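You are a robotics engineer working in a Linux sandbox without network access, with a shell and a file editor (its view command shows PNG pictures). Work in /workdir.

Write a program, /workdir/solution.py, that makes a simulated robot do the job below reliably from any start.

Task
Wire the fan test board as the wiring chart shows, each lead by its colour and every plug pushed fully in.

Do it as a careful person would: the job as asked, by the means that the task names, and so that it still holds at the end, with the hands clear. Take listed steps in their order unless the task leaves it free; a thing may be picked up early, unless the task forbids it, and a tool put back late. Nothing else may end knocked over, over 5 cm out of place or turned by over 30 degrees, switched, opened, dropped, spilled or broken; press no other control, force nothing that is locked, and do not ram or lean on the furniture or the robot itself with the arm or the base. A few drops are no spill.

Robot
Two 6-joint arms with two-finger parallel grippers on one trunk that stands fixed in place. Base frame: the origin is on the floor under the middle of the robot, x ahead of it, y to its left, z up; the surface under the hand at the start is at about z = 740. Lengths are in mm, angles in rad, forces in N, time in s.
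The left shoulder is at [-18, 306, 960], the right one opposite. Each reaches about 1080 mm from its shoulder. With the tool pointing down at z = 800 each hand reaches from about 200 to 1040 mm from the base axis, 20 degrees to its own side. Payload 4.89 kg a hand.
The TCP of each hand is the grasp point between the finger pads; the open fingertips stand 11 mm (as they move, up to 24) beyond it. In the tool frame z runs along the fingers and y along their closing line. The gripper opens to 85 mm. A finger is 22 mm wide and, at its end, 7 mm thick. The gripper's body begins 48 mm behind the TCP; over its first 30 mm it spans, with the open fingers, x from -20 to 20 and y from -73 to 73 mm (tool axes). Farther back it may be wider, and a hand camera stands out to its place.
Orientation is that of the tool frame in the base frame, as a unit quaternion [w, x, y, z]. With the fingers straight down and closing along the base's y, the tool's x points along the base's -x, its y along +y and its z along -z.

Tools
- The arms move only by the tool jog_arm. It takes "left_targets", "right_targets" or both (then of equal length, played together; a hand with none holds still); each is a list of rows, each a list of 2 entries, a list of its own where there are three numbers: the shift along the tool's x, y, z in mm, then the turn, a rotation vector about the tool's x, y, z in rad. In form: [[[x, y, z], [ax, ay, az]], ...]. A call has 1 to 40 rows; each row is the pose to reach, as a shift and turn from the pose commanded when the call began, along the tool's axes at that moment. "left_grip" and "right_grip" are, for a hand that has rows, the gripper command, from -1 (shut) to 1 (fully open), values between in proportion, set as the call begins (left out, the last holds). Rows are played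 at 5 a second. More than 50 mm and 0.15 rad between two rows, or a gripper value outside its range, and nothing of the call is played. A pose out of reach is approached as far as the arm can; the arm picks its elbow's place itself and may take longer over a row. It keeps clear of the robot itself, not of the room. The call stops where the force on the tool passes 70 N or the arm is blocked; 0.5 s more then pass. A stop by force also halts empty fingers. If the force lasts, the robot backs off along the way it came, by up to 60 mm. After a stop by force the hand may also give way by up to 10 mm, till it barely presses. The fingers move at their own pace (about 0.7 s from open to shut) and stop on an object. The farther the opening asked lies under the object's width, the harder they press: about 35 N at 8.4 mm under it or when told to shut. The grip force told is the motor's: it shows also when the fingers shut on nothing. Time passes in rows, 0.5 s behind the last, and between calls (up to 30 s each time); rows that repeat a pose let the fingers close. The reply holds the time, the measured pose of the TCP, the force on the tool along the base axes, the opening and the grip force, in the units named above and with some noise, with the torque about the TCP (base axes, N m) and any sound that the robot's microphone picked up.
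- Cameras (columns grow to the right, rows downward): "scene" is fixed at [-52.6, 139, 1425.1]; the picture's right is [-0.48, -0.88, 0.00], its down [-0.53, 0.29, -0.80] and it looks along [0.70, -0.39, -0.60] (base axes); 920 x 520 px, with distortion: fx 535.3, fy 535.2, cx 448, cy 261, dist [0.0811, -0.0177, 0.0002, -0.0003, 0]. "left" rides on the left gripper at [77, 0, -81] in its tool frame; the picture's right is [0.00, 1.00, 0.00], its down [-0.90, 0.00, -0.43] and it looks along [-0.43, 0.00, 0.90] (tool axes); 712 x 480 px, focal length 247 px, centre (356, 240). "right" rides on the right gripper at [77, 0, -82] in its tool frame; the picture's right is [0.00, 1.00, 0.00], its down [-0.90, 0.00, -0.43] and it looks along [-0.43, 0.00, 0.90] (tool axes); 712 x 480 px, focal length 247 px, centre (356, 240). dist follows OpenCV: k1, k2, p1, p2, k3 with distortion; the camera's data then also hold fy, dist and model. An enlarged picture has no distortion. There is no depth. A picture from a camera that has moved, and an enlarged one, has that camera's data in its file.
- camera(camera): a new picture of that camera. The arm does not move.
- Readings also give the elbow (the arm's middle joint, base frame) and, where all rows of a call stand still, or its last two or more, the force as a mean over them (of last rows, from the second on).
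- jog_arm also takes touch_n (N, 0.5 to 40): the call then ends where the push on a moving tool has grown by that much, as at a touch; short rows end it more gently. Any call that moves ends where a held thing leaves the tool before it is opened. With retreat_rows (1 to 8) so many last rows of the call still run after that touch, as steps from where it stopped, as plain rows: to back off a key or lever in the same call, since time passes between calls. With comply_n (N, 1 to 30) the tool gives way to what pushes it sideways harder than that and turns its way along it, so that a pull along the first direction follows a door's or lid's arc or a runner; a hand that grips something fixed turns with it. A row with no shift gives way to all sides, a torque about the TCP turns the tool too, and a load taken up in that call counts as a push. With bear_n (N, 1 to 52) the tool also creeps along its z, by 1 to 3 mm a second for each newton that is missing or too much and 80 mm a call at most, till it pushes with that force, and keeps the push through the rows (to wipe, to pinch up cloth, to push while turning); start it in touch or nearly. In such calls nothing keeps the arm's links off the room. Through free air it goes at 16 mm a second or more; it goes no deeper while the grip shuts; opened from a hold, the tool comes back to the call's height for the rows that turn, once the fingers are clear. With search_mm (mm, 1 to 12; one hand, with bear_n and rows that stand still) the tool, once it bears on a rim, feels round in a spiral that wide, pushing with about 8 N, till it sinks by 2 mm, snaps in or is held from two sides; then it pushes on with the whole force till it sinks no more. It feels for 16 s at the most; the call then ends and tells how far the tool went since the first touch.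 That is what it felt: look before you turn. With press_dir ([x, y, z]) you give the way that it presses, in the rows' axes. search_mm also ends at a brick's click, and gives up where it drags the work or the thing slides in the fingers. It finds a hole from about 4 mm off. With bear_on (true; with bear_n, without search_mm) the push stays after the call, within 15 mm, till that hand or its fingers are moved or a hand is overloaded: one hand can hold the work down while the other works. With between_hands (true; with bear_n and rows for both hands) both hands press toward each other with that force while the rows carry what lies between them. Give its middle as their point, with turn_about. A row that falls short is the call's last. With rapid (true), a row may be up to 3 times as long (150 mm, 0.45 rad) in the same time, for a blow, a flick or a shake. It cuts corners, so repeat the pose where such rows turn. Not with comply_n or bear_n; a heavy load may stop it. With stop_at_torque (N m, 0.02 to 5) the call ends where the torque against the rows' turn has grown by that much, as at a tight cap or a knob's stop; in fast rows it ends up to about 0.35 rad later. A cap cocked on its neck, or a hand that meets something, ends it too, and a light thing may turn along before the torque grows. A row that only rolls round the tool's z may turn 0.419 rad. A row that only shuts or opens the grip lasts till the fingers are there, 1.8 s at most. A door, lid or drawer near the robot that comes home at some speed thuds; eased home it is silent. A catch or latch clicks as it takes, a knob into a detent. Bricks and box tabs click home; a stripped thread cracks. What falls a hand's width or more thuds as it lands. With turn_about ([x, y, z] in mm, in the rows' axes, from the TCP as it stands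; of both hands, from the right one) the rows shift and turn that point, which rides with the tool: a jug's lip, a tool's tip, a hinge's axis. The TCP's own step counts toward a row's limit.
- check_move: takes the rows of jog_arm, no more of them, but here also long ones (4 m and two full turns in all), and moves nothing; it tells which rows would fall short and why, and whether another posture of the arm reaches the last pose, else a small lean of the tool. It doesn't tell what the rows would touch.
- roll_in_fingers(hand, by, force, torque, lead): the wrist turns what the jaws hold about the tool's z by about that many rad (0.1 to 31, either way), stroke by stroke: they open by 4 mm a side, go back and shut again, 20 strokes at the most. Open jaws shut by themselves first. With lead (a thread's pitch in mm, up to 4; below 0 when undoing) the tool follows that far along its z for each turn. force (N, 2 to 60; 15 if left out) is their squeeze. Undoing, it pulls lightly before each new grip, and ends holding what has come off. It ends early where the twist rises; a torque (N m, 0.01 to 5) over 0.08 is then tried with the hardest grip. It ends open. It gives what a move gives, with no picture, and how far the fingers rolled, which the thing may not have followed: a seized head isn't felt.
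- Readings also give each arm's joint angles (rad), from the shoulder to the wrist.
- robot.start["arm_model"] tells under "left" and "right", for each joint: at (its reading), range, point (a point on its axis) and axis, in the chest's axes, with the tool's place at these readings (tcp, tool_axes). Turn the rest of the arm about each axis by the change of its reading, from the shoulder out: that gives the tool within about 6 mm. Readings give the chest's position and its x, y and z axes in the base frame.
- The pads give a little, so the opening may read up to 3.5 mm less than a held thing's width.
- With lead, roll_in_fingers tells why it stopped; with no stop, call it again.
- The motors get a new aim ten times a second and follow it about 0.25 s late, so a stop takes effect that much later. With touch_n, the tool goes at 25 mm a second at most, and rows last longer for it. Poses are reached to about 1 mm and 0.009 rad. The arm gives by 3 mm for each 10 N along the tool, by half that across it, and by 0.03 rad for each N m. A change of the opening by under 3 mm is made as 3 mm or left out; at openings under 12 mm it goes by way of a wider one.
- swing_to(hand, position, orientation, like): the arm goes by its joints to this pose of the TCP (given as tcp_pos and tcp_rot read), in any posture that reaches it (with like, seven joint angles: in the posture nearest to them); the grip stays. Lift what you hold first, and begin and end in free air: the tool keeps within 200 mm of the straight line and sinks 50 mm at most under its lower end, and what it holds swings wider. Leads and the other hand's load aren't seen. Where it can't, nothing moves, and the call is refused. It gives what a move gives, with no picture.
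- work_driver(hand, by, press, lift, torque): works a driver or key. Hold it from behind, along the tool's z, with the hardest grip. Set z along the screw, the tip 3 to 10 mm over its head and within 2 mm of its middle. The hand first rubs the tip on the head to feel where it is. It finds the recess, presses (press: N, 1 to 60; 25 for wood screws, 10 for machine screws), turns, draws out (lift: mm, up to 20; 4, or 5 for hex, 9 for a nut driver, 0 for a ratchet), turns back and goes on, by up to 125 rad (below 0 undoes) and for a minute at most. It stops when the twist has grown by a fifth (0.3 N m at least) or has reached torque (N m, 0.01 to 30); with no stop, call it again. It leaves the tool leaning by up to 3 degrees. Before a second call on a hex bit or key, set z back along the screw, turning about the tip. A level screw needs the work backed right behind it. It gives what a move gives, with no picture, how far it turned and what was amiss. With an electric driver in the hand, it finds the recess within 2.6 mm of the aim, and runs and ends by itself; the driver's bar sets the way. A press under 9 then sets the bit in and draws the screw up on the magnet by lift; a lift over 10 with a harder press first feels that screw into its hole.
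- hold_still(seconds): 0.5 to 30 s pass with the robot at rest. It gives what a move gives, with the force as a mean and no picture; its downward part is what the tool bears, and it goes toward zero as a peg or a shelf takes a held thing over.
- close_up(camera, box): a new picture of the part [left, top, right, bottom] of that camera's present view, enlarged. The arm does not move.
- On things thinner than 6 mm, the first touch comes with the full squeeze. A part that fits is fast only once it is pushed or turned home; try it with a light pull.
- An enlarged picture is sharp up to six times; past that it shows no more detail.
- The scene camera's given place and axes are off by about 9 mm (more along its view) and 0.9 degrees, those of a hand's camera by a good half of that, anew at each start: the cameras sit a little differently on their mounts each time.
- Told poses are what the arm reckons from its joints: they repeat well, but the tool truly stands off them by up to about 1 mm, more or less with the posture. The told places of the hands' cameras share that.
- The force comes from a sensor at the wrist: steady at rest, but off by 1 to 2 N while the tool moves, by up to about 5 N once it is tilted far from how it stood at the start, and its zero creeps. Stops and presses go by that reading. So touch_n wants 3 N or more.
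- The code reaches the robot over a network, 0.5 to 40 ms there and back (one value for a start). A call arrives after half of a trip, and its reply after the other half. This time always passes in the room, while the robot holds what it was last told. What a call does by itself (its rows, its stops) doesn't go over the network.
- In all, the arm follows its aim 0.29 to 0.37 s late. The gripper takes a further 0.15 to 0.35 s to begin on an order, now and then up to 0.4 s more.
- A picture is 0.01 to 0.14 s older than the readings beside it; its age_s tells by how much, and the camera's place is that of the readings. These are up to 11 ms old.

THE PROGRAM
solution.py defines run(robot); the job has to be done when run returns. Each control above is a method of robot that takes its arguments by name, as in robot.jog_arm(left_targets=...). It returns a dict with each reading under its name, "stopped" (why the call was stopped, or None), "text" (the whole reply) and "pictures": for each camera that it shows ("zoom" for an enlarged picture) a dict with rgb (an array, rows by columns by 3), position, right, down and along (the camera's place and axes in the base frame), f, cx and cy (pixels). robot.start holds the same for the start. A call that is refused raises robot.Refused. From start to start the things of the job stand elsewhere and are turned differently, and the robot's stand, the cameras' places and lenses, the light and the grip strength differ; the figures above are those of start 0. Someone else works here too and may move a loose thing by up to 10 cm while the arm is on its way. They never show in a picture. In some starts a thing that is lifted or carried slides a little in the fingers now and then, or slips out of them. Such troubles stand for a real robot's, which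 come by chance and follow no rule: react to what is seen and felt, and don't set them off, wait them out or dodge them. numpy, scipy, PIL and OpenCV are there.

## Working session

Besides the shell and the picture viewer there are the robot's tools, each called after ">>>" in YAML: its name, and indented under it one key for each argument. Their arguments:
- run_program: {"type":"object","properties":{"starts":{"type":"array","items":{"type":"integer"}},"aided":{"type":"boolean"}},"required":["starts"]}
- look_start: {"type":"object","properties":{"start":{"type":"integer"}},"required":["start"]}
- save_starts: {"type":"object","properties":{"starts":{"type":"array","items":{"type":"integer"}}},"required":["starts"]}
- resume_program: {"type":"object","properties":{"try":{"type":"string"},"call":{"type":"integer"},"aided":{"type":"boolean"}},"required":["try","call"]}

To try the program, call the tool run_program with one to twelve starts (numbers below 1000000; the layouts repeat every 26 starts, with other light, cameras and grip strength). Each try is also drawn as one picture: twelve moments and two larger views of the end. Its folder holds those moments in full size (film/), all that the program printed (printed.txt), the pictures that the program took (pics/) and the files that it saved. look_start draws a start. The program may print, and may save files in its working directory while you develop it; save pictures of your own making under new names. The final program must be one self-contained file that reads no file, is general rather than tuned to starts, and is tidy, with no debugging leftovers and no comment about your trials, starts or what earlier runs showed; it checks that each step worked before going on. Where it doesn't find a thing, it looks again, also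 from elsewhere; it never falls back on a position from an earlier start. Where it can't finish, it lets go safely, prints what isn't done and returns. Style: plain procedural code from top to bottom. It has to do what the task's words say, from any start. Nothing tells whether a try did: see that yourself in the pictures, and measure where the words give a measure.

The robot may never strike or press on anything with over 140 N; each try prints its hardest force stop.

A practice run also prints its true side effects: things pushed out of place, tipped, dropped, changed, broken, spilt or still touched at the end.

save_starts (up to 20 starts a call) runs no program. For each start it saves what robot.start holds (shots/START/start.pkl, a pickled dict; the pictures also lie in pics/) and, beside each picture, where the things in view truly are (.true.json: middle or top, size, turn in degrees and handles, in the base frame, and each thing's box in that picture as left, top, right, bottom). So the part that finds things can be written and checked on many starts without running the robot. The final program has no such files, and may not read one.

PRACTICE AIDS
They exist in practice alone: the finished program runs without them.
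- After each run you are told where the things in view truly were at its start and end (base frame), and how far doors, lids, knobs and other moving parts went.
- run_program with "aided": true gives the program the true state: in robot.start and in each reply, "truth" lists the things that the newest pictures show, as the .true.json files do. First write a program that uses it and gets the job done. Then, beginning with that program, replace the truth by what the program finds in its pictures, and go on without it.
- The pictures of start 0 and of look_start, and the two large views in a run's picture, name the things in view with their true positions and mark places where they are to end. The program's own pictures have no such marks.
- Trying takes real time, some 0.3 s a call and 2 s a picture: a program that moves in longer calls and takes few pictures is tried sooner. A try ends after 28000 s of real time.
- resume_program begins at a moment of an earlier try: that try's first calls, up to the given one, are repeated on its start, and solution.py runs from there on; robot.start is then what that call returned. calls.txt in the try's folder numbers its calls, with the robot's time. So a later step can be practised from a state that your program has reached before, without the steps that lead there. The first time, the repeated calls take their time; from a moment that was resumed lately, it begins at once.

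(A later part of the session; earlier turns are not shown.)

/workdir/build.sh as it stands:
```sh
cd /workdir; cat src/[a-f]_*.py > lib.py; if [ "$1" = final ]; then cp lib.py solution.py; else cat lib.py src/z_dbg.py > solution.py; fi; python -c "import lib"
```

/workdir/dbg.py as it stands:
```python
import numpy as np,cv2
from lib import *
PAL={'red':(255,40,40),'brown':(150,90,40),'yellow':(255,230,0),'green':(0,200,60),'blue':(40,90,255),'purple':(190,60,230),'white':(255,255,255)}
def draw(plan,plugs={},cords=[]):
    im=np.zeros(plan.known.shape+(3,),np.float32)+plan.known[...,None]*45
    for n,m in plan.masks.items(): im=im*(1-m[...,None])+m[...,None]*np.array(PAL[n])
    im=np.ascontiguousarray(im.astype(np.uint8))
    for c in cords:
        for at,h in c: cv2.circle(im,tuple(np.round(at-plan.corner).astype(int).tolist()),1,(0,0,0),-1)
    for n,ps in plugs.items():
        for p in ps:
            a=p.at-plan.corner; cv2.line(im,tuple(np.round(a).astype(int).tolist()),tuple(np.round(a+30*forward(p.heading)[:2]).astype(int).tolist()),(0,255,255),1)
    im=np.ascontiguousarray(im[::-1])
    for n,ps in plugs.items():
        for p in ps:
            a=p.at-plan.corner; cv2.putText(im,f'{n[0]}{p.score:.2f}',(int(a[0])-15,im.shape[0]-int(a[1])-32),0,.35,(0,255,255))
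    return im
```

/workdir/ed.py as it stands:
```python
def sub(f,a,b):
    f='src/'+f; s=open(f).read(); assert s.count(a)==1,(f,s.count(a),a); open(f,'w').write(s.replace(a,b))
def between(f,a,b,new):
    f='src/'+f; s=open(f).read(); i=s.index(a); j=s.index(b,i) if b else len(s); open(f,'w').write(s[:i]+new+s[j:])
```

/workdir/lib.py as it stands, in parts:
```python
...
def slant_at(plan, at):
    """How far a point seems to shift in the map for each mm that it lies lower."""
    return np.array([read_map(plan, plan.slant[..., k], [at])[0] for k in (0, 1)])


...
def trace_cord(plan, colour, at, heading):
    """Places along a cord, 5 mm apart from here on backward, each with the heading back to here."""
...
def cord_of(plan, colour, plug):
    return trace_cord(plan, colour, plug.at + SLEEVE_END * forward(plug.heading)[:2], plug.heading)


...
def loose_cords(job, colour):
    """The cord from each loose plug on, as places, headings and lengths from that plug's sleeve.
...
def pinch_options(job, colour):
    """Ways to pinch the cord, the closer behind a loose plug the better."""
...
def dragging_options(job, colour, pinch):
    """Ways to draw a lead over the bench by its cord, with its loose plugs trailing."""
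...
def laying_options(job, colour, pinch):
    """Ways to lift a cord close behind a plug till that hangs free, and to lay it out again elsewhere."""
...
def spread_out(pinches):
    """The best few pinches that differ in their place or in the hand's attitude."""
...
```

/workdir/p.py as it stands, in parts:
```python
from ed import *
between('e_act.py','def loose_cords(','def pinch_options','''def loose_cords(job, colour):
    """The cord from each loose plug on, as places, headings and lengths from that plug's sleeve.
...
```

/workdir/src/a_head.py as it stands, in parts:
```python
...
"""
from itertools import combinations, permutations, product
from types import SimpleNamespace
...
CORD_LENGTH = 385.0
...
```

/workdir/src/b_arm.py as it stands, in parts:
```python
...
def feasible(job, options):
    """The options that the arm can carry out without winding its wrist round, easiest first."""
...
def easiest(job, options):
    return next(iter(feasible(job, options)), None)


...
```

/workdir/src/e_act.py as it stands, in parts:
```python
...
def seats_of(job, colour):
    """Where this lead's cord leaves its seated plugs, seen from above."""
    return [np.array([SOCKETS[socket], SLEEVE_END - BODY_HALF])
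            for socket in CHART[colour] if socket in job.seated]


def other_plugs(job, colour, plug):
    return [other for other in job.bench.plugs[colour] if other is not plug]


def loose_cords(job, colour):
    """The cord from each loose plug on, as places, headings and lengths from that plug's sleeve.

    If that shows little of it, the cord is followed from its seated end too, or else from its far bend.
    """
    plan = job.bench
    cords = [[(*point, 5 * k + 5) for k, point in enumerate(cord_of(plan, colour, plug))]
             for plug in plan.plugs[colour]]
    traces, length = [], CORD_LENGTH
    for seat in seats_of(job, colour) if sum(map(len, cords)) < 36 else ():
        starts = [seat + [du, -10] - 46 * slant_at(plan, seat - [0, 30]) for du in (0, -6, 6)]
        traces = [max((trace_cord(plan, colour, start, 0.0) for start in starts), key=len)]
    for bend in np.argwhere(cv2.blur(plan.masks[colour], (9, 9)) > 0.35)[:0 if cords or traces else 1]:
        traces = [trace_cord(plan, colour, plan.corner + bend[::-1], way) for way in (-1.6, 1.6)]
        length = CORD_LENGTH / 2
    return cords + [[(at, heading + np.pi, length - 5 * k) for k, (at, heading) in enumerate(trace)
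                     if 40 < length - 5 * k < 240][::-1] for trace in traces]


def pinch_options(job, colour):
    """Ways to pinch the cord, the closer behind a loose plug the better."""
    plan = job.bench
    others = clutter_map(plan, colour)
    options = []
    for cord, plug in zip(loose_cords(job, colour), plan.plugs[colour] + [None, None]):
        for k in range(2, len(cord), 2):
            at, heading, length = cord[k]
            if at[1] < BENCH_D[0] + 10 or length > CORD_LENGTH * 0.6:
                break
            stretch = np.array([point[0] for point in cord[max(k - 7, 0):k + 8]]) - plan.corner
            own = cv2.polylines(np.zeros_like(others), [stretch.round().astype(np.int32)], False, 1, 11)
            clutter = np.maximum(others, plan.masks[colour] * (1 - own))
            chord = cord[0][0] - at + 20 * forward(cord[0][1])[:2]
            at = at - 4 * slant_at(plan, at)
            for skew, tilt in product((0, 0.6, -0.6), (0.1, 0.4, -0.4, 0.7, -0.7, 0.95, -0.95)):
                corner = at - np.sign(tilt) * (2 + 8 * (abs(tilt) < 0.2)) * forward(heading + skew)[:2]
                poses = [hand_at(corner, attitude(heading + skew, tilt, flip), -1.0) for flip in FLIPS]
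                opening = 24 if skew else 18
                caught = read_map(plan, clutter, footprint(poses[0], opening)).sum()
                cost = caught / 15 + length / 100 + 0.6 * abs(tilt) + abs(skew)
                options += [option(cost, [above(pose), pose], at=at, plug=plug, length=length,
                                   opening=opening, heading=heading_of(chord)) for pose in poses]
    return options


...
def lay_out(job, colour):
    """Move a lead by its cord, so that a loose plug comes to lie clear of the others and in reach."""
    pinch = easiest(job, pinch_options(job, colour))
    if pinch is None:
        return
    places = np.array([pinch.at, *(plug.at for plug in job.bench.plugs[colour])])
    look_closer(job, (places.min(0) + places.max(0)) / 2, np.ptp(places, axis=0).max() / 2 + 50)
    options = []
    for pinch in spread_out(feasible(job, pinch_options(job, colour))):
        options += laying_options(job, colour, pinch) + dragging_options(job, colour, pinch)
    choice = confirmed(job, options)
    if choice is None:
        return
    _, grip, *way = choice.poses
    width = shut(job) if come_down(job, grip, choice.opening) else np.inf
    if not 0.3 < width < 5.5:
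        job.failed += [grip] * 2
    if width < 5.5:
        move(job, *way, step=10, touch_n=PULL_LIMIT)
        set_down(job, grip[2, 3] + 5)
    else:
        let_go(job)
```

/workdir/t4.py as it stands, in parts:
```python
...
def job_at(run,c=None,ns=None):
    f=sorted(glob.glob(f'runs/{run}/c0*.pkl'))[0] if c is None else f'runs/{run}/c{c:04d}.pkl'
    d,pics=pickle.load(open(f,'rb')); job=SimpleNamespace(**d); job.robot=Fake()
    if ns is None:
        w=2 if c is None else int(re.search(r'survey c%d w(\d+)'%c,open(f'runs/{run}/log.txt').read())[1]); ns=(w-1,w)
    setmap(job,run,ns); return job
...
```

```bash
cd /workdir && cat t7.py t4.py t10.py vw.py raw.py; sed -n '/SEAT white/,+12p' runs/022_start39/log.txt | head -60 | cut -c1-200
```

```text
from t4 import *
def desc(ch):
    if ch is None: return '-'
    return '%s c%.1f t%.1f op%d'%(ch.socket,ch.cost,ch.trouble,ch.opening)+(' L' if abs(ch.grip[2,1])>.1 else '')+(' s%d w%d'%(np.linalg.norm((ch.grip-ch.landing)[:2,3]),np.linalg.norm(ch.withdrawal[:2])) if ch.withdrawal[2]<9 else '')
def draw(run,c,colour,box=(-140,500,-350,30),s=.93):
    job=job_at(run,c); job.failed=[]; t=time.time()
    w=int(re.search(r'survey c%d w(\d+)'%c,open(f'runs/{run}/log.txt').read())[1])
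    plan=empty_map(box[:2],box[2:],6); raw=np.zeros(plan.known.shape+(3,),np.uint8)
    for n in (w-1,w):
        rgb,seen=sample(load(run,n)[0],plan.points); raw[seen]=rgb[seen]
    im=cv2.resize(np.ascontiguousarray(raw[::-1]),None,fx=s,fy=s,interpolation=cv2.INTER_AREA)
    P=lambda p:(int((p[0]-box[0])*s),int((box[3]-p[1])*s))
    def arrow(p,h,col): cv2.arrowedLine(im,P(p-20*forward(h)[:2]),P(p+25*forward(h)[:2]),col,2,tipLength=.3)
    ch=easiest(job,plugging_options(job,colour)); txt=desc(ch)
    if ch:
        cv2.circle(im,P(ch.plug.at),14,(0,255,0),1)
        sp=spots_for(job,colour,ch.plug,SLEEVE_END)
        if sp:
            arrow(sp[0][1],sp[0][2],(0,255,255)); txt+=' | aside %.1f'%sp[0][0]
            for o in other_plugs(job,colour,ch.plug):
                tr,h=trail(o,CORD_LENGTH-SLEEVE_END,ch.plug.at,(sp[0][1])[None]); cv2.circle(im,P(tr[0,-1]),5,(0,255,255),2)
    t1=time.time(); o=[]
    for p in spread_out(feasible(job,pinch_options(job,colour))): o+=laying_options(job,colour,p)+dragging_options(job,colour,p)
    r=easiest(job,o)
    if r:
        txt+=' | %s l%d %.1f'%(*r.dbg[:2],r.cost); arrow(r.dbg[2],r.dbg[3],(255,0,255)); cv2.line(im,P(r.poses[1][:2,3]),P(r.poses[-1][:2,3]),(0,0,0),1); cv2.circle(im,P(r.poses[1][:2,3]),4,(0,0,0),1)
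    print(run[4:],c,colour,txt,'%.0f+%.0fs'%(t1-t,time.time()-t1),flush=True)
    cv2.putText(im,'%s c%d %s'%(run[9:],c,colour),(4,im.shape[0]-6),0,.5,(255,0,255),1)
    return np.pad(im,((1,1),(1,1),(0,0)))
if __name__=='__main__':
    ims=[draw(a.split(':')[0],int(a.split(':')[1]),a.split(':')[2]) for a in sys.argv[1:]]
    while len(ims)%3: ims.append(ims[0]*0)
    cv2.imwrite('v/w.png',np.vstack([np.hstack(ims[i:i+3]) for i in range(0,len(ims),3)])[...,::-1])
from vw import *
import time,re,sys,glob
class Fake:
    def check_move(s,**k): return {'text':'every row is in reach'}
def setmap(job,run,ns):
    job.bench=empty_map(BENCH_U,BENCH_D,6)
    for n in ns: paint(job.bench,*load(run,n)[:3])
    note_plugs(job)
def job_at(run,c=None,ns=None):
    f=sorted(glob.glob(f'runs/{run}/c0*.pkl'))[0] if c is None else f'runs/{run}/c{c:04d}.pkl'
    d,pics=pickle.load(open(f,'rb')); job=SimpleNamespace(**d); job.robot=Fake()
    if ns is None:
        w=2 if c is None else int(re.search(r'survey c%d w(\d+)'%c,open(f'runs/{run}/log.txt').read())[1]); ns=(w-1,w)
    setmap(job,run,ns); return job
def desc(ch):
    if ch is None: return '-'
    return '%.1f'%ch.cost+('L%d'%(100*abs(ch.grip[2,1])) if abs(ch.grip[2,1])>.1 else '')+('s%d'%np.linalg.norm((ch.grip-ch.landing)[:2,3]) if ch.withdrawal[2]<9 else '')
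RUNS='016_start1 016_start2 016_start3 016_start4 013_start5 016_start7 016_start8 016_start9 013_start10 016_start11 016_start12 016_start13 013_start14 013_start16'.split()
if __name__=='__main__':
  for run in RUNS:
    job=job_at(run); out=[]; t=time.time()
    for c in ('white','red','purple'):
        r=[]
        for p in sorted(job.bench.plugs[c],key=lambda p:p.at[0]):
            s=open_sockets(job,c)[-1]
            r.append(desc(easiest(job,grip_options(job.bench,c,p,s))))
        out.append(c[:2]+' '+'/'.join(r))
    print(run[9:],' '.join(out),'%.0fs'%(time.time()-t),next_lead(job,list(CHART)),flush=True)
from t4 import *
job=job_at('019_start34',292); p=feasible(job,pinch_options(job,'green')); print([len(c) for c in loose_cords(job,'green')],len(p),p and (p[0].at,p[0].length,p[0].cost))
o=[]
for q in spread_out(p): o+=laying_options(job,'green',q)+dragging_options(job,'green',q)
c=easiest(job,o); print(c and (c.dbg,c.cost))
job=job_at('019_start31',251); p=feasible(job,pinch_options(job,'purple')); o=[]
for q in spread_out(p): o+=laying_options(job,'purple',q)+dragging_options(job,'purple',q)
for c in feasible(job,o)[:3]: print(c.dbg,c.cost)
import sys,pickle
from dbg import *
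def load(run,n):
    v,tool,boxes,z=pickle.load(open(f'runs/{run}/w{n:03d}.pkl','rb'))
    v=SimpleNamespace(**v); v.rgb=cv2.imread(f'runs/{run}/w{n:03d}.jpg')[...,::-1].copy()
    return v,tool,boxes,z
def show(run,ns,ur=BENCH_U,dr=(-355,60),s=1,plugs=True):
    plan=None
    for n in ns:
        v,tool,boxes,z=load(run,n)
        if plan is None: plan=empty_map(BENCH_U,BENCH_D,z); raw=np.zeros(plan.known.shape+(3,),np.uint8)
        paint(plan,v,tool,boxes); rgb,seen=sample(v,plan.points); raw[seen]=rgb[seen]
    ps={c:find_plugs(plan,c) for c in CHART} if plugs else {}
    im=draw(plan,ps); raw=raw[::-1]
    sl=(slice(BENCH_D[1]-dr[1],BENCH_D[1]-dr[0]),slice(ur[0]-BENCH_U[0],ur[1]-BENCH_U[0]))
    return cv2.resize(np.hstack([raw[sl],im[sl]]),None,fx=s,fy=s),plan,ps
if __name__=='__main__':
    ims=[]
    for a in sys.argv[1:]:
        run,ns=a.split(':'); ims.append(show(run,[int(n) for n in ns.split(',')])[0])
    cv2.imwrite('v/w.png',np.vstack(ims)[...,::-1])
from vw import *
# raw.py cols scale u0 u1 d0 d1 RUN:n,m ...
cols=int(sys.argv[1]); s=float(sys.argv[2]); u0,u1,d0,d1=map(int,sys.argv[3:7]); ims=[]
for a in sys.argv[7:]:
    run,ns=a.split(':'); plan=empty_map((u0,u1),(d0,d1),6); raw=np.zeros(plan.known.shape+(3,),np.uint8)
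    for n in ns.split(','):
        v,tool,boxes,z=load(run,int(n)); rgb,seen=sample(v,plan.points); raw[seen]=rgb[seen]
    raw=cv2.resize(np.ascontiguousarray(raw[::-1]),None,fx=s,fy=s,interpolation=cv2.INTER_AREA)
    cv2.putText(raw,a[4:],(4,14),0,.45,(255,0,255),1); ims.append(np.pad(raw,((1,1),(1,1),(0,0))))
while len(ims)%cols: ims.append(ims[0]*0)
cv2.imwrite('v/w.png',np.vstack([np.hstack(ims[i:i+cols]) for i in range(0,len(ims),cols)])[...,::-1])
 491.6 SEAT white ['(-120 -27 h37 s0.96)', '(-81 2 h38 s0.96)']
 491.6 LAY white ['(-120 -27 h37 s0.96)', '(-81 2 h38 s0.96)']
 500.3  closer [-84.0, -20.0] w 39
 500.3   lay l35 lift to [280.0, -210.0] h-70 cost 3.61
 522.1    mv ok {'touch_n': 3.5} at [-45.4, -47.0, 25.7] to [-44.5, -46.1, 25.2] F [-0.1, 1.1, -0.9] op 17.7 
 524.1    mv ok {'opening': 0} at [-45.4, -47.0, 25.7] to  F [0.0, 1.2, -1.1] op 2.9 
 547.8    mv ok {'touch_n': 9.0} at [225.3, -228.6, 33.5] to [224.4, -230.0, 33.2] F [-2.1, -0.2, 1.0] op 2.9 
 548.6    mv ok {'touch_n': 4} at [225.0, -228.4, 30.1] to [225.3, -228.6, 30.2] F [-2.3, -0.4, 0.9] op 2.9 
 559.4    landed ['(280 -199 h-61 s0.98)', '(8 -105 h45 s0.98)']
 559.4 survey c279 w41
 559.4 SEAT white ['(280 -199 h-61 s0.98)', '(8 -105 h45 s0.98)']
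 565.3  closer [258.0, -211.0] w 42
 565.3  plug_in (280 -199 h-60 s0.97) MOTOR LOW tilt 0.35 roll -0.00 flip op 24 cost 0.35
 619.3 SEAT white ['(63 -125 h71 s0.73)']
 619.3 LAY white ['(63 -125 h71 s0.73)']
 621.7  closer [113.0, -145.0] w 46
 621.7   unconfirmed 0 False 
 624.5    landed []
 624.5 survey c317 w48
 627.7  closer [125.0, -149.0] w 49
 627.7 SEAT white ['(63 -124 h71 s0.73)']
 627.7 LAY white ['(63 -124 h71 s0.73)']
 630.1  closer [113.0, -145.0] w 50
 630.1   unconfirmed 0 False 
 632.8    landed []
 632.8 survey c327 w52
 639.0 SEAT white ['(63 -124 h70 s0.97)']
 642.4  closer [86.0, -133.0] w 55
 645.1 survey c340 w57
 648.3  closer [125.0, -148.0] w 58
 648.3 SEAT white ['(63 -124 h71 s0.73)']
 648.3 LAY white ['(63 -124 h71 s0.73)']
 650.8  closer [117.0, -147.0] w 59
 650.8   unconfirmed 0 False 
 653.5    landed []
 653.5 survey c350 w61
 656.7  closer [125.0, -149.0] w 62
 656.7 SEAT white ['(63 -125 h71 s0.73)']
 656.7 LAY white ['(63 -125 h71 s0.73)']
 665.1 SEAT white ['(63 -124 h71 s0.73)']
 665.1 LAY white ['(63 -124 h71 s0.73)']
 667.6  closer [117.0, -147.0] w 67
 667.6   unconfirmed 0 False 
 670.4    landed []
 670.4 survey c370 w69
 673.6  closer [125.0, -149.0] w 70
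 673.6 SEAT white ['(63 -125 h71 s0.73)']
 673.6 LAY white ['(63 -125 h71 s0.73)']
 676.1  closer [118.0, -147.0] w 71
 676.1   unconfirmed 0 False 
 678.8    landed []
 678.8 survey c380 w73
 682.1 SEAT white ['(63 -124 h71 s0.73)']
 682.1 LAY white ['(63 -124 h71 s0.73)']
 684.6  closer [117.0, -147.0] w 75
 684.6   unconfirmed 0 False 
 691.0 ROW w 78 [None, -1.3, -0.6, -1.0, -0.3, -1.4, -0.8, -0.7, -0.4, -0.7, -1.2, -0.9, -0.5, -1.1]
 693.7    landed []
 693.7 survey c399 w80
 697.0  closer [125.0, -149.0] w 81
```

```bash
cd /workdir && python raw.py 2 1.6 -120 330 -300 60 022_start39:38,41,44,47; cat src/c_cam.py
```

```text
# ---------------------------------------------------------------- pictures

def camera_pose(picture):
    return frame(picture["position"],
                 np.column_stack([picture["right"], picture["down"], picture["along"]]))


def as_view(picture, pose):
    """A picture with its camera's pose in the frame that it will be asked about."""
    return SimpleNamespace(
        rgb=picture["rgb"], told=camera_pose(picture), pose=pose, f=picture["f"],
        centre=np.array([picture["cx"], picture["cy"]]) - 0.5, dist=picture.get("dist"))


def project(view, points):
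    local = apply(np.linalg.inv(view.pose), points)
    flat = local[..., :2] / np.maximum(local[..., 2:], 1.0)
    if view.dist is not None:
        r2 = np.minimum((flat ** 2).sum(-1, keepdims=True), 2.0)
        flat = flat * (1 + view.dist[0] * r2 + view.dist[1] * r2 ** 2)
    return view.centre + view.f * flat


def on_plane(view, pixels, axis, level):
    """Where the pixels' rays meet the plane at which this coordinate has this level."""
    flat = (np.asarray(pixels, float) - view.centre) / view.f
    rays = np.concatenate([flat, np.ones_like(flat[..., :1])], -1) @ view.pose[:3, :3].T
    eye = view.pose[:3, 3]
    return eye + rays * (level - eye[axis]) / rays[..., axis:axis + 1]


def sample(view, points):
    """The picture's colours at a two-dimensional array of points, and which are in the picture."""
    pixels = project(view, points).astype(np.float32)
    height, width = view.rgb.shape[:2]
    seen = ((pixels >= 0) & (pixels <= [width - 1, height - 1])).all(-1)
    colours = cv2.remap(view.rgb, pixels, None, cv2.INTER_LINEAR, borderMode=cv2.BORDER_REPLICATE)
    return colours.astype(np.float32), seen


def look(job, points):
    """A picture from the hand, enlarged to just hold these board-frame points."""
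    arm = job.arm
    whole = as_view(job.robot.start["pictures"][arm.name], tool_pose(job) @ arm.mount @ arm.camera_fix)
    size = np.array(PICTURE_SIZE)
    pixels = np.clip(project(whole, points), 0, size)
    low, high = pixels.min(0), pixels.max(0)
    extent = size * np.clip(((high - low) / size).max(), 1 / 6, 1)
    corner = np.clip((low + high - extent) / 2, 0, size - extent)
    box = [int(round(v)) for v in (*corner, *(corner + extent))]
    picture = job.robot.close_up(camera=arm.name, box=box)["pictures"]["zoom"]
    return as_view(picture, np.linalg.inv(arm.board) @ camera_pose(picture) @ arm.camera_fix)


def peaks(score, least, apart):
    """Row, column (to a fraction of a pixel) and value of each local maximum, best first."""
    top = (score == cv2.dilate(score, np.ones((apart, apart), np.uint8))) & (score > least)
    found = []
    for i, j in np.argwhere(top[1:-1, 1:-1]) + 1:
        fine = [(a - c) / (2 * min(a - 2 * b + c, -1e-9))
                for a, b, c in (score[i - 1:i + 2, j], score[i, j - 1:j + 2])]
        found.append((i + fine[0], j + fine[1], score[i, j]))
    return sorted(found, key=lambda peak: -peak[2])


# ---------------------------------------------------------------- finding the board

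def board_marks():
    """Points on the board, and how light each looks: 1 white, 0 grey, -1 black."""
    marks = [(u, d, LID_Z, 1) for u in (-12, 8, 95, 115) for d in (10, 24)]
    marks += [(u, 10, LID_Z, 1) for u in (460, 475, 490, 505, 522)]
    marks += [(u, d, LID_Z, 0) for u in (145, 205) for d in (10, 35, 60)]
    marks += [(u, d, LID_Z, -0.7) for u in (235, 255, 275, 410, 432) for d in (6, 16)]
    marks += [(u, 35, LID_Z + 9, -1) for u in (45, 51, 57)]
    marks += [(u, 35, LID_Z + 17, -1) for u in (485, 491, 497)]
    marks += [(u, -25, 0, 0) for u in (-10, 50, 110, 240, 330, 420, 490)]
    return np.array(marks, float)


def board_guesses(pictures):
    """Likely poses of the board, best first: its pattern of lids round the red button."""
    marks = board_marks()
    expected = marks[:, 3] - marks[:, 3].mean()
    button = np.array([175.0, 35.0, LID_Z + 4])
    yaws = np.radians(np.arange(0, 360, 1.0))
    around = np.einsum("yij,mj->ymi", turn("z", yaws), marks[:, :3] - button)
    guesses = []
    for picture in pictures:
        view = as_view(picture, camera_pose(picture))
        x, y = np.meshgrid(np.arange(0, 1400, 3.0), np.arange(-900, 900, 3.0))
        level = np.stack([x, y, np.full_like(x, BENCH_Z + button[2])], -1)
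        rgb, seen = sample(view, level)
        red = seen * np.clip((rgb[..., 0] - rgb[..., 1:].max(-1)) / (rgb[..., 0] + 30) - 0.2, 0, 0.2) * 5
        red = red.astype(np.float32)
        spot = cv2.GaussianBlur(red, (0, 0), 2) - 2 * cv2.blur(red, (23, 23))
        for i, j, redness in peaks(spot, 0.2, 9)[:25]:
            centre = level[int(round(i)), int(round(j))]
            rgb, seen = sample(view, centre + around)
            light = np.log(rgb.mean(-1) + 25)
            light = np.where(seen, light - light.mean(1, keepdims=True), 0)
            match = light @ expected / np.linalg.norm(expected) / np.sqrt((light ** 2).sum(1) + 0.5)
            k = match.argmax()
            origin = centre - turn("z", yaws[k]) @ button
            guesses.append((match[k] + 0.3 * redness, board_frame(*origin, yaws[k])))
    support = [score + 0.3 * sum(other for other, near in guesses if other > 0.7 and near is not pose
                                 and np.abs(apply(near, ROW) - apply(pose, ROW)).max() < 50)
               for score, pose in guesses]
    return [guesses[k][1] for k in np.argsort(support)[::-1] if support[k] > 0.7]


def find_rings(view, u_from, u_to, z_range, least=0.8):
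    """Pixels of the sockets' brass rings in this part of the board's face."""
    scale = 3
    u, z = np.meshgrid(np.arange(u_from - 10, u_to + 10, 1 / scale),
                       np.arange(SOCKET_Z - z_range - 10, SOCKET_Z + z_range + 10, 1 / scale))
    rgb, seen = sample(view, np.stack([u, np.zeros_like(u), z], -1))
    brass = (rgb[..., :2].mean(-1) - rgb[..., 2]) / (rgb.mean(-1) + 20)
    radius = np.hypot(*np.mgrid[-10 * scale:10 * scale + 1, -10 * scale:10 * scale + 1]) / scale
    ring = cv2.GaussianBlur(((radius > 2.5) & (radius < 7)).astype(np.float32), (0, 0), 1.5)
    score = cv2.matchTemplate(brass, ring, cv2.TM_CCOEFF_NORMED)
    whole = cv2.erode(seen.astype(np.uint8), np.ones((16 * scale, 16 * scale), np.uint8))
    score *= whole[10 * scale:-10 * scale, 10 * scale:-10 * scale]
    centres = [[u_from + j / scale, 0, SOCKET_Z - z_range + i / scale]
               for i, j, _ in peaks(score, least, 12 * scale)]
    return project(view, np.reshape(centres, (-1, 3)))


def match_row(points):
    """The shift and turn that lays the row of sockets on these points, or None if unclear."""
    flat = points[:, 0] + 1j * points[:, 1]
    fits = []
    for a in flat:
        for b in flat[flat.real > a.real + 100]:
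            for first in ROW[:, 0]:
                for last in ROW[np.abs((ROW[:, 0] - first) / abs(b - a) - 1) < 0.07, 0]:
                    along = (b - a) / (last - first)
                    origin = a - first * along
                    miss = np.abs(origin + along * ROW[:, :1] - flat).min(1)
                    fits.append((np.maximum(1 - (miss / 6) ** 2, 0).sum(), origin, along))
    if not fits:
        return None
    score, origin, along = max(fits, key=lambda fit: fit[0])
    rival = max([fit[0] for fit in fits if abs(fit[1] - origin) > 20], default=0)
    if score < 6 or score < rival + 0.8:
        return None
    yaw = np.angle(along)
    origin += 254 * (along - np.exp(1j * yaw))
    return board_frame(origin.real, origin.imag, 0, yaw)


def viewpoint(target, distance, heading, tilt):
    """The pose from which the hand's camera has the target just above the fingertips."""
    rotation = attitude(heading, tilt)
    return frame(np.array(target, float) - rotation @ (
        np.array([77, 0, -81]) + distance * np.array([-0.4, 0, 0.917])), rotation)


def sight_row(job):
    """Look at the row from well above the bench and move the board's frame onto it."""
    arm = job.arm
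    for distance, heading in ((330, 0), (330, 0.3), (330, -0.3), (400, 0)):
        poses = [viewpoint([u, 0, SOCKET_Z], distance, heading, 0.35) for u in (254, 320, 190, 390, 460)]
        costs = strain(arm, poses)[0] + 0.1 * np.arange(len(poses))
        if np.isinf(costs.min()):
            continue
        travel(job, poses[costs.argmin()], opening=22)
        view = look(job, [[-60, 0, SOCKET_Z], [570, 0, SOCKET_Z]])
        correction = match_row(on_plane(view, find_rings(view, -80, 590, 50, 0.65), 2, SOCKET_Z))
        if correction is not None:
            arm.board = arm.board @ correction
            return True
    return False


def fit_camera(arm, sightings):
    """Fit the camera's true place on its hand, and the board's, to the rings that were seen."""
    board = arm.board

    def unpack(v):
        return (frame(v[:3], Rotation.from_rotvec(v[3:6] / 100).as_matrix()),
                board @ board_frame(*v[6:9], v[9] / 100))

    def misses(v):
        fix, placed = unpack(v)
        terms = [v[:3] / 6, v[3:6] / 0.8, [(placed[2, 3] - BENCH_Z) / 1.0]]
        for view, sockets, pixels in sightings:
            view.pose = np.linalg.inv(placed) @ view.told @ fix
            depth = apply(np.linalg.inv(view.pose), sockets)[:, 2:]
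            terms.append(((project(view, sockets) - pixels) * depth / view.f / 0.6).ravel())
        return np.concatenate(terms)

    start = np.r_[arm.camera_fix[:3, 3],
                  Rotation.from_matrix(arm.camera_fix[:3, :3]).as_rotvec() * 100, np.zeros(4)]
    arm.camera_fix, arm.board = unpack(least_squares(misses, start, loss="soft_l1", f_scale=2).x)


def calibrate(job):
    """See the sockets from several sides, to learn how the camera sits on the hand."""
    arm = job.arm
    sightings = []
    for distance, heading, tilt in ((300, 0, 0.3), (240, 0.7, 0.35), (210, 0, 0.7),
                                    (240, -0.7, 0.35), (215, 0, 0.05)):
        places = np.arange(90, 500, 40)
        poses = [viewpoint([u, 0, SOCKET_Z], distance, heading, tilt) for u in places]
        costs = strain(arm, poses)[0] + np.abs(places - 290) / 500
        if np.isinf(costs.min()):
            continue
        u = places[costs.argmin()]
        travel(job, poses[costs.argmin()], opening=22)
        view = look(job, [[u - 150, 0, SOCKET_Z], [u + 150, 0, SOCKET_Z]])
        pixels = find_rings(view, -20, 530, 14)
        gaps = np.linalg.norm(on_plane(view, pixels, 1, 0)[:, None] - ROW, axis=-1)
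        good = gaps.min(1, initial=99) < 14
        if good.sum() >= 3:
            sightings.append((view, ROW[gaps[good].argmin(1)], pixels[good]))
            fit_camera(arm, sightings)
    return len(sightings) >= 3


def find_board(job):
    """Find the board, park the arm that reaches it less well and calibrate the other one."""
    arms = [make_arm(job.robot.start, name) for name in HANDS]
    pictures = list(job.robot.start["pictures"].values())
    middle = [viewpoint([u, 0, SOCKET_Z], 330, 0, 0.35) for u in (100, 254)]
    for _ in range(3):
        for guess in board_guesses(pictures)[:2]:
            for arm in arms:
                arm.board = guess
            working, job.arm = sorted(arms, key=lambda arm: np.minimum(strain(arm, middle)[0], 9).sum())
            parked = park(job)
            job.arm = working
            if parked and sight_row(job) and calibrate(job):
                return True
        for job.arm in arms:
            job.arm.board = np.eye(4)
            move(job, shifted(job.arm.aim, [0, 0, 60]))
        pictures = [job.robot.camera(camera=name)["pictures"][name] for name in ("scene", *HANDS)]
    return False
```

View /workdir/v/w.png

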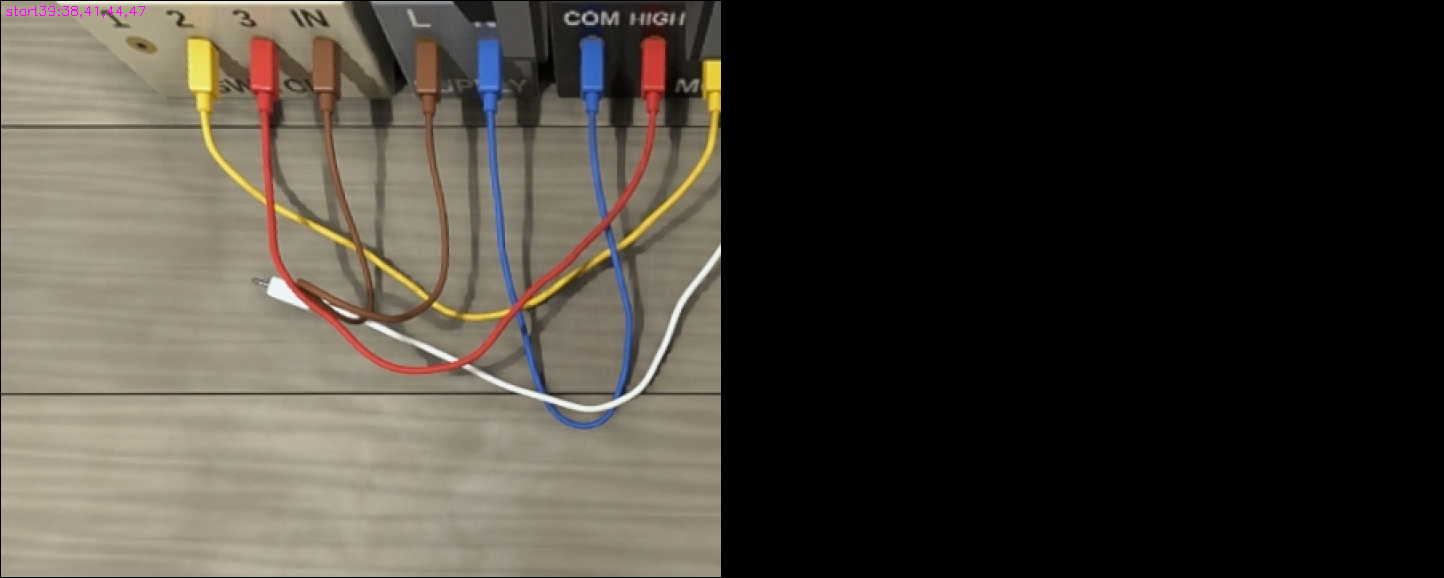

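```bash
cd /workdir && cat > t11.py <<'E'
from t4 import *
job=job_at('022_start39',317,(47,48,49,50)); col='white'
print([(p.at,p.heading,p.score) for p in job.bench.plugs[col]])
print([[(np.round(a).tolist(),l) for a,h,l in c[::4]] for c in loose_cords(job,col)])
po=pinch_options(job,col); p=feasible(job,po); print(len(po),len(p))
for q in spread_out(p):
    d=dragging_options(job,col,q); l=laying_options(job,col,q)
    print(np.round(q.at),q.length,round(q.cost,2),len(d),len(feasible(job,d)),len(l))
job=job_at('022_start39',317,(47,48)); print([(p.at,p.heading,p.score) for p in job.bench.plugs[col]])
po=pinch_options(job,col); p=feasible(job,po); print(len(po),len(p))
for q in spread_out(p):
    d=dragging_options(job,col,q); l=laying_options(job,col,q)
    print(np.round(q.at),q.length,round(q.cost,2),len(d),len(feasible(job,d)),len(l))
E
python t11.py; python raw.py 3 1.0 -190 420 -330 90 022_start39:37,38 022_start39:40,41 022_start39:43,44; python lg.py 022_start39 | cut -c1-150 | head -40
```

```text
[]
[[]]
0 0
[]
756 359
[ 188. -178.] 115.0 1.83 150 150 0
[ 188. -178.] 115.0 1.83 150 150 0
[ 197. -182.] 125.0 1.91 150 150 0
[ 179. -174.] 105.0 2.14 150 150 0
[ 179. -174.] 105.0 2.14 150 148 0
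[ 188. -178.] 115.0 2.37 150 150 0
 24.0 ARM right True [932.6, -274.2, 741.1] [4.4, -1.0, 2.0]
 26.1 SEAT brown n2 c13 w2 | (123 -115 h-25 s0.95) SWITCH IN tilt 0.22 cost 0.13 | ok h 1 10.0/8 13.4/9 15.1/13
 65.3 SEAT brown n1 c33 w5 | (207 -87 h-35 s0.96) SUPPLY L cost 0.00 | ok h 2 10.2/6 12.0/13 15.5/14
 100.2 SEAT yellow n2 c53 w8 | (237 -93 h-19 s0.95) SWITCH 2 roll 0.15 cost 0.16 | ok h 3 7.8/4 9.3/11 10.6/17 15.1/16
 142.2 SEAT yellow n1 c74 w11 | (275 -106 h-56 s0.97) MOTOR MED cost 0.00 | ok h 4 9.5/6 10.8/13 12.4/20 16.5/20
 179.3 SEAT blue n2 c95 w14 | (441 -124 h24 s0.96) SUPPLY N cost 0.00 | ok h 5 6.5/6 8.0/11 9.4/18 13.4/18
 221.5 SEAT blue n1 c117 w17 | (461 -96 h-59 s0.97) MOTOR COM cost 0.00 | ok h 6 10.0/10 11.7/20 12.2/27 R11.9 6.6/8 11.0/9
 270.2 SEAT red n2 c143 w20 | (68 -121 h0 s0.97) MOTOR HIGH tilt 0.22 cost 0.27 | ok h 7 9.2/4 12.0/8 15.1/10
 309.7 SEAT red n1 c163 w23 | (41 -124 h47 s0.95) SWITCH 3 roll 0.15 cost 0.15 | ok h 8 7.7/7 9.4/13 13.6/13
 345.2 SEAT purple n2 c183 w26 | (558 -127 h11 s0.96) MOTOR AUX cost 0.00 | ok h 9 13.1/7 14.9/16
 382.8 SEAT purple n1 c202 w29 | (600 -105 h-50 s0.97) CAPACITOR A cost 0.00 | ok h 10 10.0/10 11.9/17 16.1/18
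 422.5 SEAT green n2 c222 w32 | (379 -83 h20 s0.96) CAPACITOR B cost 0.00 | ok h 11 6.9/11 8.8/17 12.8/17
 459.1 SEAT green n1 c242 w35 | (336 -97 h40 s0.95) MOTOR MAIN cost 0.00 | ok h 12 8.8/10 10.2/17 14.9/15
 491.6 SEAT white n2 c262 w38
 491.6 LAY white [(-120 -27 h37 s0.96), (-81 2 h38 s0.96)] c262 w38 | lay l35 lift to [280.0, -210.0] h-70 cost 3.61 | landed [(280 -199 h-61 s0.98), 
 559.4 SEAT white n2 c279 w41 | (280 -199 h-60 s0.97) MOTOR LOW flip cost 0.35 | ok h 13 10.0/13 10.4/25 R12.5 6.0/5 9.6/7 11.7/13
 619.3 SEAT white n1 c306 w44
 619.3 LAY white [(63 -125 h71 s0.73)] c306 w44
 621.7 unconfirmed 0 False | landed []
 627.7 SEAT white n1 c317 w48
 627.7 LAY white [(63 -124 h71 s0.73)] c317 w48
 630.1 unconfirmed 0 False | landed []
 639.0 SEAT white n1 c327 w52
 648.3 SEAT white n1 c340 w57
 648.3 LAY white [(63 -124 h71 s0.73)] c340 w57
 650.8 unconfirmed 0 False | landed []
 656.7 SEAT white n1 c350 w61
 656.7 LAY white [(63 -125 h71 s0.73)] c350 w61
 659.1 unconfirmed 0 False | landed []
 665.1 SEAT white n1 c360 w65
 665.1 LAY white [(63 -124 h71 s0.73)] c360 w65
 667.6 unconfirmed 0 False | landed []
 673.6 SEAT white n1 c370 w69
 673.6 LAY white [(63 -125 h71 s0.73)] c370 w69
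 676.1 unconfirmed 0 False | landed []
 682.1 SEAT white n1 c380 w73
 682.1 LAY white [(63 -124 h71 s0.73)] c380 w73
 684.6 unconfirmed 0 False
 691.0 ROW w 78 [None, -1.3, -0.6, -1.0, -0.3, -1.4, -0.8, -0.7, -0.4, -0.7, -1.2, -0.9, -0.5, -1.1] | landed []
 697.0 SEAT white n1 c399 w80
```

View /workdir/v/w.png

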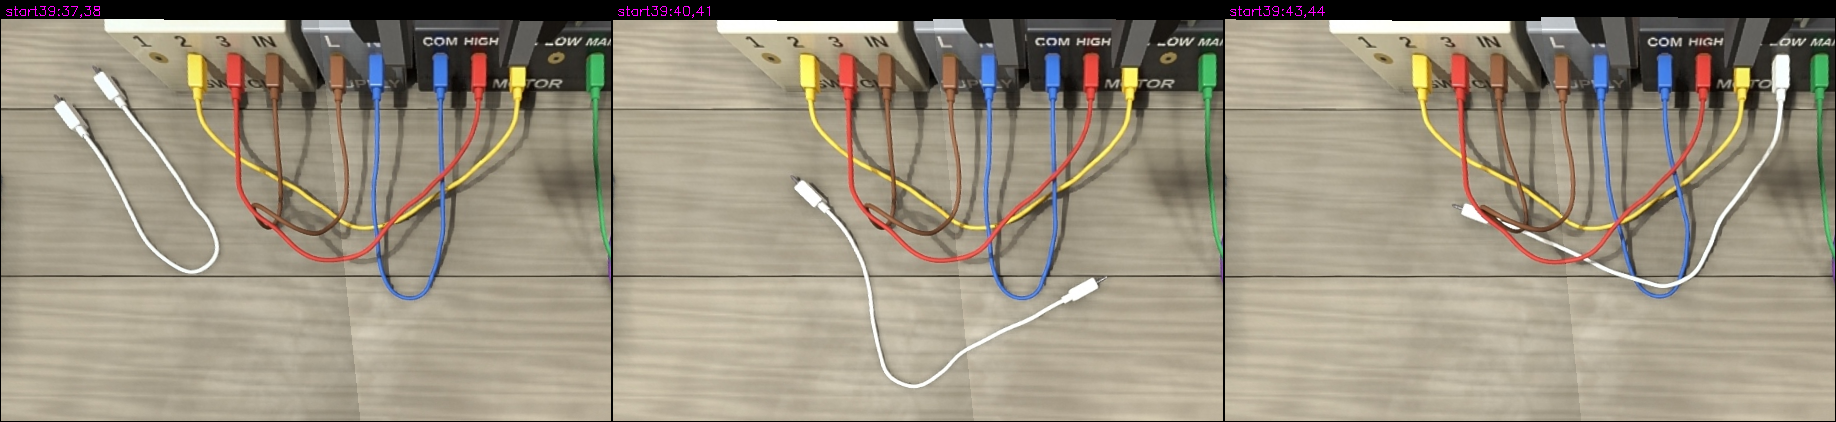

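```bash
cd /workdir && cat ed.py && cat > /tmp/p1.py <<'E'
from ed import *
between('e_act.py','def loose_cords','def pinch_options','''def loose_cords(job, colour):
    """Stretches of a lead's cord, as places, headings and lengths from a loose plug's sleeve.

    There is one for each loose plug. If these show little of the cord, it is followed from its
    seated end too, and failing that from its far bend.
    """
    def toward_plug(start, heading, length):
        trace = trace_cord(plan, colour, start, heading)
        return [(at, way + np.pi, length - 5 * k) for k, (at, way) in enumerate(trace)
                if 40 < length - 5 * k < 240][::-1]

    plan, seats = job.bench, seats_of(job, colour)
    cords = [[(*point, 5 * k + 5) for k, point in enumerate(cord_of(plan, colour, plug))]
             for plug in plan.plugs[colour]]
    if seats and sum(map(len, cords)) < 36:
        start = seats[0] - [0, 10] - 46 * slant_at(plan, seats[0] - [0, 30])
        cords.append(max((toward_plug(start + [du, 0], 0.0, CORD_LENGTH) for du in (0, -6, 6)), key=len))
    showing = np.argwhere(cv2.blur(plan.masks[colour], (9, 9)) > 0.35)
    if len(showing) and sum(map(len, cords)) < 14:
        bend = plan.corner + showing[0, ::-1]
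        if seats:
            away = bend - seats[0]
            cords.append(toward_plug(bend, np.copysign(1.6, away[0]), CORD_LENGTH - 1.1 * np.hypot(*away)))
        else:
            cords += [toward_plug(bend, way, CORD_LENGTH / 2) for way in (-1.6, 1.6)]
    return cords


''')
sub('e_act.py','zip(loose_cords(job, colour), plan.plugs[colour] + [None, None])','zip_longest(loose_cords(job, colour), plan.plugs[colour])')
sub('a_head.py','import combinations, permutations, product','import combinations, permutations, product, zip_longest')
sub('e_act.py','if other is not plug]','if np.linalg.norm(other.at - plug.at) > 6]')
sub('e_act.py','''    pinch = easiest(job, pinch_options(job, colour))
    if pinch is None:
        return
    places = np.array([pinch.at, *(plug''','''    pinches = feasible(job, pinch_options(job, colour))
    if not pinches:
        return
    places = np.array([pinches[0].at, *(plug''')
sub('e_act.py','spread_out(feasible(job, pinch_options(job, colour))):','spread_out(feasible(job, pinch_options(job, colour)) or pinches):')
E
PYTHONPATH=. python /tmp/p1.py && grep -n "def pinch_options" src/e_act.py && sh build.sh && python t11.py
```

```text
def sub(f,a,b):
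    f='src/'+f; s=open(f).read(); assert s.count(a)==1,(f,s.count(a),a); open(f,'w').write(s.replace(a,b))
def between(f,a,b,new):
    f='src/'+f; s=open(f).read(); i=s.index(a); j=s.index(b,i) if b else len(s); open(f,'w').write(s[:i]+new+s[j:])
339:def pinch_options(job, colour):
[]
[[], [([120.0, -145.0], np.float64(40.83025423743902)), ([138.0, -153.0], np.float64(60.83025423743902)), ([155.0, -162.0], np.float64(80.83025423743902)), ([174.0, -170.0], np.float64(100.83025423743902)), ([191.0, -180.0], np.float64(120.83025423743902)), ([210.0, -186.0], np.float64(140.83025423743902)), ([229.0, -192.0], np.float64(160.83025423743902))]]
546 274
[ 175. -170.] 100.83025423743902 2.4 150 150 0
[ 175. -170.] 100.83025423743902 2.4 150 150 0
[ 165. -166.] 90.83025423743902 4.09 150 150 0
[ 165. -166.] 90.83025423743902 4.09 150 147 0
[ 165. -166.] 90.83025423743902 4.22 150 109 0
[ 175. -170.] 100.83025423743902 4.43 150 126 0
[]
756 359
[ 188. -178.] 115.0 1.83 150 150 0
[ 188. -178.] 115.0 1.83 150 150 0
[ 197. -182.] 125.0 1.91 150 150 0
[ 179. -174.] 105.0 2.14 150 150 0
[ 179. -174.] 105.0 2.14 150 148 0
[ 188. -178.] 115.0 2.37 150 150 0
```

```bash
cd /workdir && for s in 24 29 30 35 37 38 40 41 42 43 44; do echo "== $s $(tail -1 runs/022_start$s/log.txt)"; python lg.py 022_start$s | grep -E "LAY|ASIDE|STOP|FAILED|MOVED|unconf|EMPTY" | cut -c1-200; done
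```

```text
== 24  825.9 END cpu 132
 360.2 LAY red [(53 -119 h59 s0.94)] c170 w29 | lay l55 drag to [85.0, -136.0] h62 cost 1.88
 381.6 mv STOP touch_n: 9.0 at [151.4, -170.6, 36.3] to [151.2, -170.8, 31.8] F [0.2, 0.4, 1.0] op 3.1 TOUCH | landed [(81 -131 h63 s0.96)]
 407.0 LAY red [(81 -131 h63 s0.96)] c200 w38 | lay l175 drag to [131.0, -138.0] h89 cost 6.08 | landed [(142 -163 h90 s0.91)]
 446.0 unconfirmed 0 False
 446.0 LAY red [(143 -164 h88 s0.68)] c215 w41 | lay l105 drag to [145.0, -164.0] h88 cost 7.57 | landed [(148 -183 h77 s0.68)]
 538.2 mv STOP touch_n: 3.5 at [216.7, -118.3, 29.5] to [216.9, -118.1, 27.1] F [0.2, 1.0, 1.2] op 17.7 TOUCH | ok h 9 7.2/5 8.6/12 10.3/21 14.4/18
 682.2 mv STOP bear_n: 12 at [157.4, -32.8, 78.0] to F [-0.6, -2.3, -1.2] op 12.0 the right: [1.1, -9.6, 1.7] | SANK | ok h 12 1.5/16 rise3.7 L0.0 11.8/10 12.1/18 16.2/17
 716.9 ASIDE | lay l0 aside to [320.0, -130.0] h-61 cost 1.84
 738.5 MOVED MOTOR LOW | landed [(320 -130 h-63 s0.96), (-27 -149 h75 s0.95)]
== 29  689.8 END cpu 87
 473.8 LAY green [(335 -15 h-55 s0.86)] c242 w35 | lay l95 drag to [356.0, -105.0] h29 cost 2.57
 483.9 mv STOP touch_n: 3.5 at [300.2, -114.7, 26.9] to [299.5, -114.4, 23.8] F [0.8, 0.1, 0.8] op 17.6 TOUCH | landed [(308 -136 h56 s0.93)]
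 559.4 ASIDE | lay l0 aside to [320.0, -190.0] h-57 cost 1.81
 582.2 MOVED MOTOR LOW | landed [(9 -100 h49 s0.99), (318 -191 h-67 s0.98)]
== 30  719.6 END cpu 88
 321.9 FAILED MOTOR MED
 367.2 mv STOP bear_n: 12 at [315.4, -28.2, 76.4] to F [-1.1, 0.2, -0.5] op 12.0 the right: [1.6, -5.1, 1.7] | SANK | ok h 9 0.8/20 rise2.5 L0.2 5.3/2 7.2/7 11.3/7
 582.8 ASIDE | lay l0 aside to [320.0, -170.0] h-44 cost 2.16
 605.6 MOVED MOTOR LOW | landed [(-1 -157 h63 s0.98), (319 -169 h-52 s0.98)]
== 35  705.1 END cpu 86
 234.6 mv STOP touch_n: 3.5 at [372.7, -124.3, 29.9] to [373.5, -124.0, 27.1] F [-1.0, 1.2, 2.5] op 18.0 TOUCH | ok h 6 6.5/6 8.0/13 9.6/21 13.8/20
 432.8 LAY red [(64 -144 h10 s0.73), (51 -147 h6 s0.69)] c218 w32 | lay l55 lift to [300.0, -130.0] h6 cost 4.51 | landed [(279 -128 h20 s0.97), (86 -176 h77 s0.84)]
 580.6 ASIDE | lay l0 aside to [280.0, -230.0] h-63 cost 2.11
 602.7 MOVED MOTOR LOW | landed [(-3 -110 h34 s0.97), (276 -229 h-69 s0.97)]
== 37  627.3 END cpu 103
 67.0 LAY brown [(84 -82 h29 s0.86)] c33 w5 | lay l15 lift to [120.0, -130.0] h26 cost 1.66 | landed [(98 -120 h47 s0.91)]
== 38  703.1 END cpu 106
 383.4 mv STOP touch_n: 9.0 at [591.6, -74.7, 30.2] to [418.0, -48.4, 75.7] F [-0.9, -0.4, -0.5] op 12.5 TOUCH
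 383.4 ASIDE | lay l0 aside to [260.0, -230.0] h38 cost 6.30
 384.3 mv STOP touch_n: 9.0 at [592.2, -74.7, 29.9] to [267.7, -239.8, 111.7] F [0.1, -0.3, -1.8] op 12.5 TOUCH
 388.0 MOVED MOTOR AUX | landed [(592 -62 h27 s0.90), (633 -33 h24 s0.90)]
 574.5 ASIDE | lay l0 aside to [300.0, -210.0] h-68 cost 2.16
 600.8 MOVED MOTOR LOW | landed [(299 -210 h-75 s0.97), (6 -76 h40 s0.97)]
 657.4 mv STOP touch_n: 3.5 at [237.2, -210.9, 30.1] to [238.2, -210.2, 27.1] F [0.2, -0.4, 2.0] op 18.2 TOUCH | ok h 14 6.0/4 8.2/12 12.0/12
== 40  618.1 END cpu 77
 498.1 ASIDE | lay l0 aside to [260.0, -230.0] h-99 cost 1.69
 521.1 MOVED MOTOR LOW | landed [(262 -229 h-98 s0.99), (-34 -42 h40 s0.97)]
== 41  650.6 END cpu 79
 530.5 ASIDE | lay l0 aside to [320.0, -170.0] h-50 cost 2.44
 552.2 MOVED MOTOR LOW | landed [(11 -111 h54 s0.98), (321 -169 h-62 s0.97)]
== 42  802.1 END cpu 130
 486.3 LAY green [(304 -118 h-15 s0.83), (322 -128 h-50 s0.81)] c240 w37 | lay l45 lift to [560.0, -170.0] h-51 cost 2.87
 498.2 mv STOP touch_n: 3.5 at [265.1, -169.0, 28.4] to [266.2, -169.3, 23.8] F [0.2, 1.0, 2.8] op 17.9 TOUCH | landed [(305 -118 h-14 s0.80), (324 -127 h-51 s0.78)]
 504.9 LAY green [(305 -118 h-14 s0.80), (324 -127 h-51 s0.78)] c256 w41 | lay l65 drag to [517.0, -171.0] h90 cost 5.45 | landed [(300 -146 h75 s0.90), (482 -192 h136 s0.86)]
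 598.2 mv STOP bear_n: 12 at [508.0, -24.3, 69.2] to F [-0.1, -0.3, 0.4] op 12.0 the right: [1.3, -10.2, -5.3] | SANK | ok h 11 0.8/24 rise-4.5 L0.0 11.9/13 15.6/12
 647.1 LAY white [(-65 -130 h10 s0.98), (-112 -139 h9 s0.97)] c317 w50 | lay l205 drag to [-12.0, -196.0] h76 cost 7.46 | landed [(23 -154 h70 s0.97), (-5 -193 h68 s0.96)]
== 43  668.4 END cpu 84
 551.1 ASIDE | lay l0 aside to [340.0, -190.0] h-55 cost 2.01
 577.1 MOVED MOTOR LOW | landed [(24 -127 h54 s0.98), (337 -190 h-61 s0.95)]
== 44  750.1 END cpu 99
 504.3 LAY white [(102 -100 h-4 s0.65)] c241 w37 | lay l45 lift to [180.0, -230.0] h-97 cost 1.41 | landed [(176 -233 h-98 s0.97)]
 607.3 LAY green [(374 -130 h-9 s0.80), (359 -131 h-15 s0.78)] c291 w45 | lay l55 lift to [620.0, -150.0] h-7 cost 4.65 | landed [(602 -149 h0 s0.90), (406 -160 h43 s0.85)]
```

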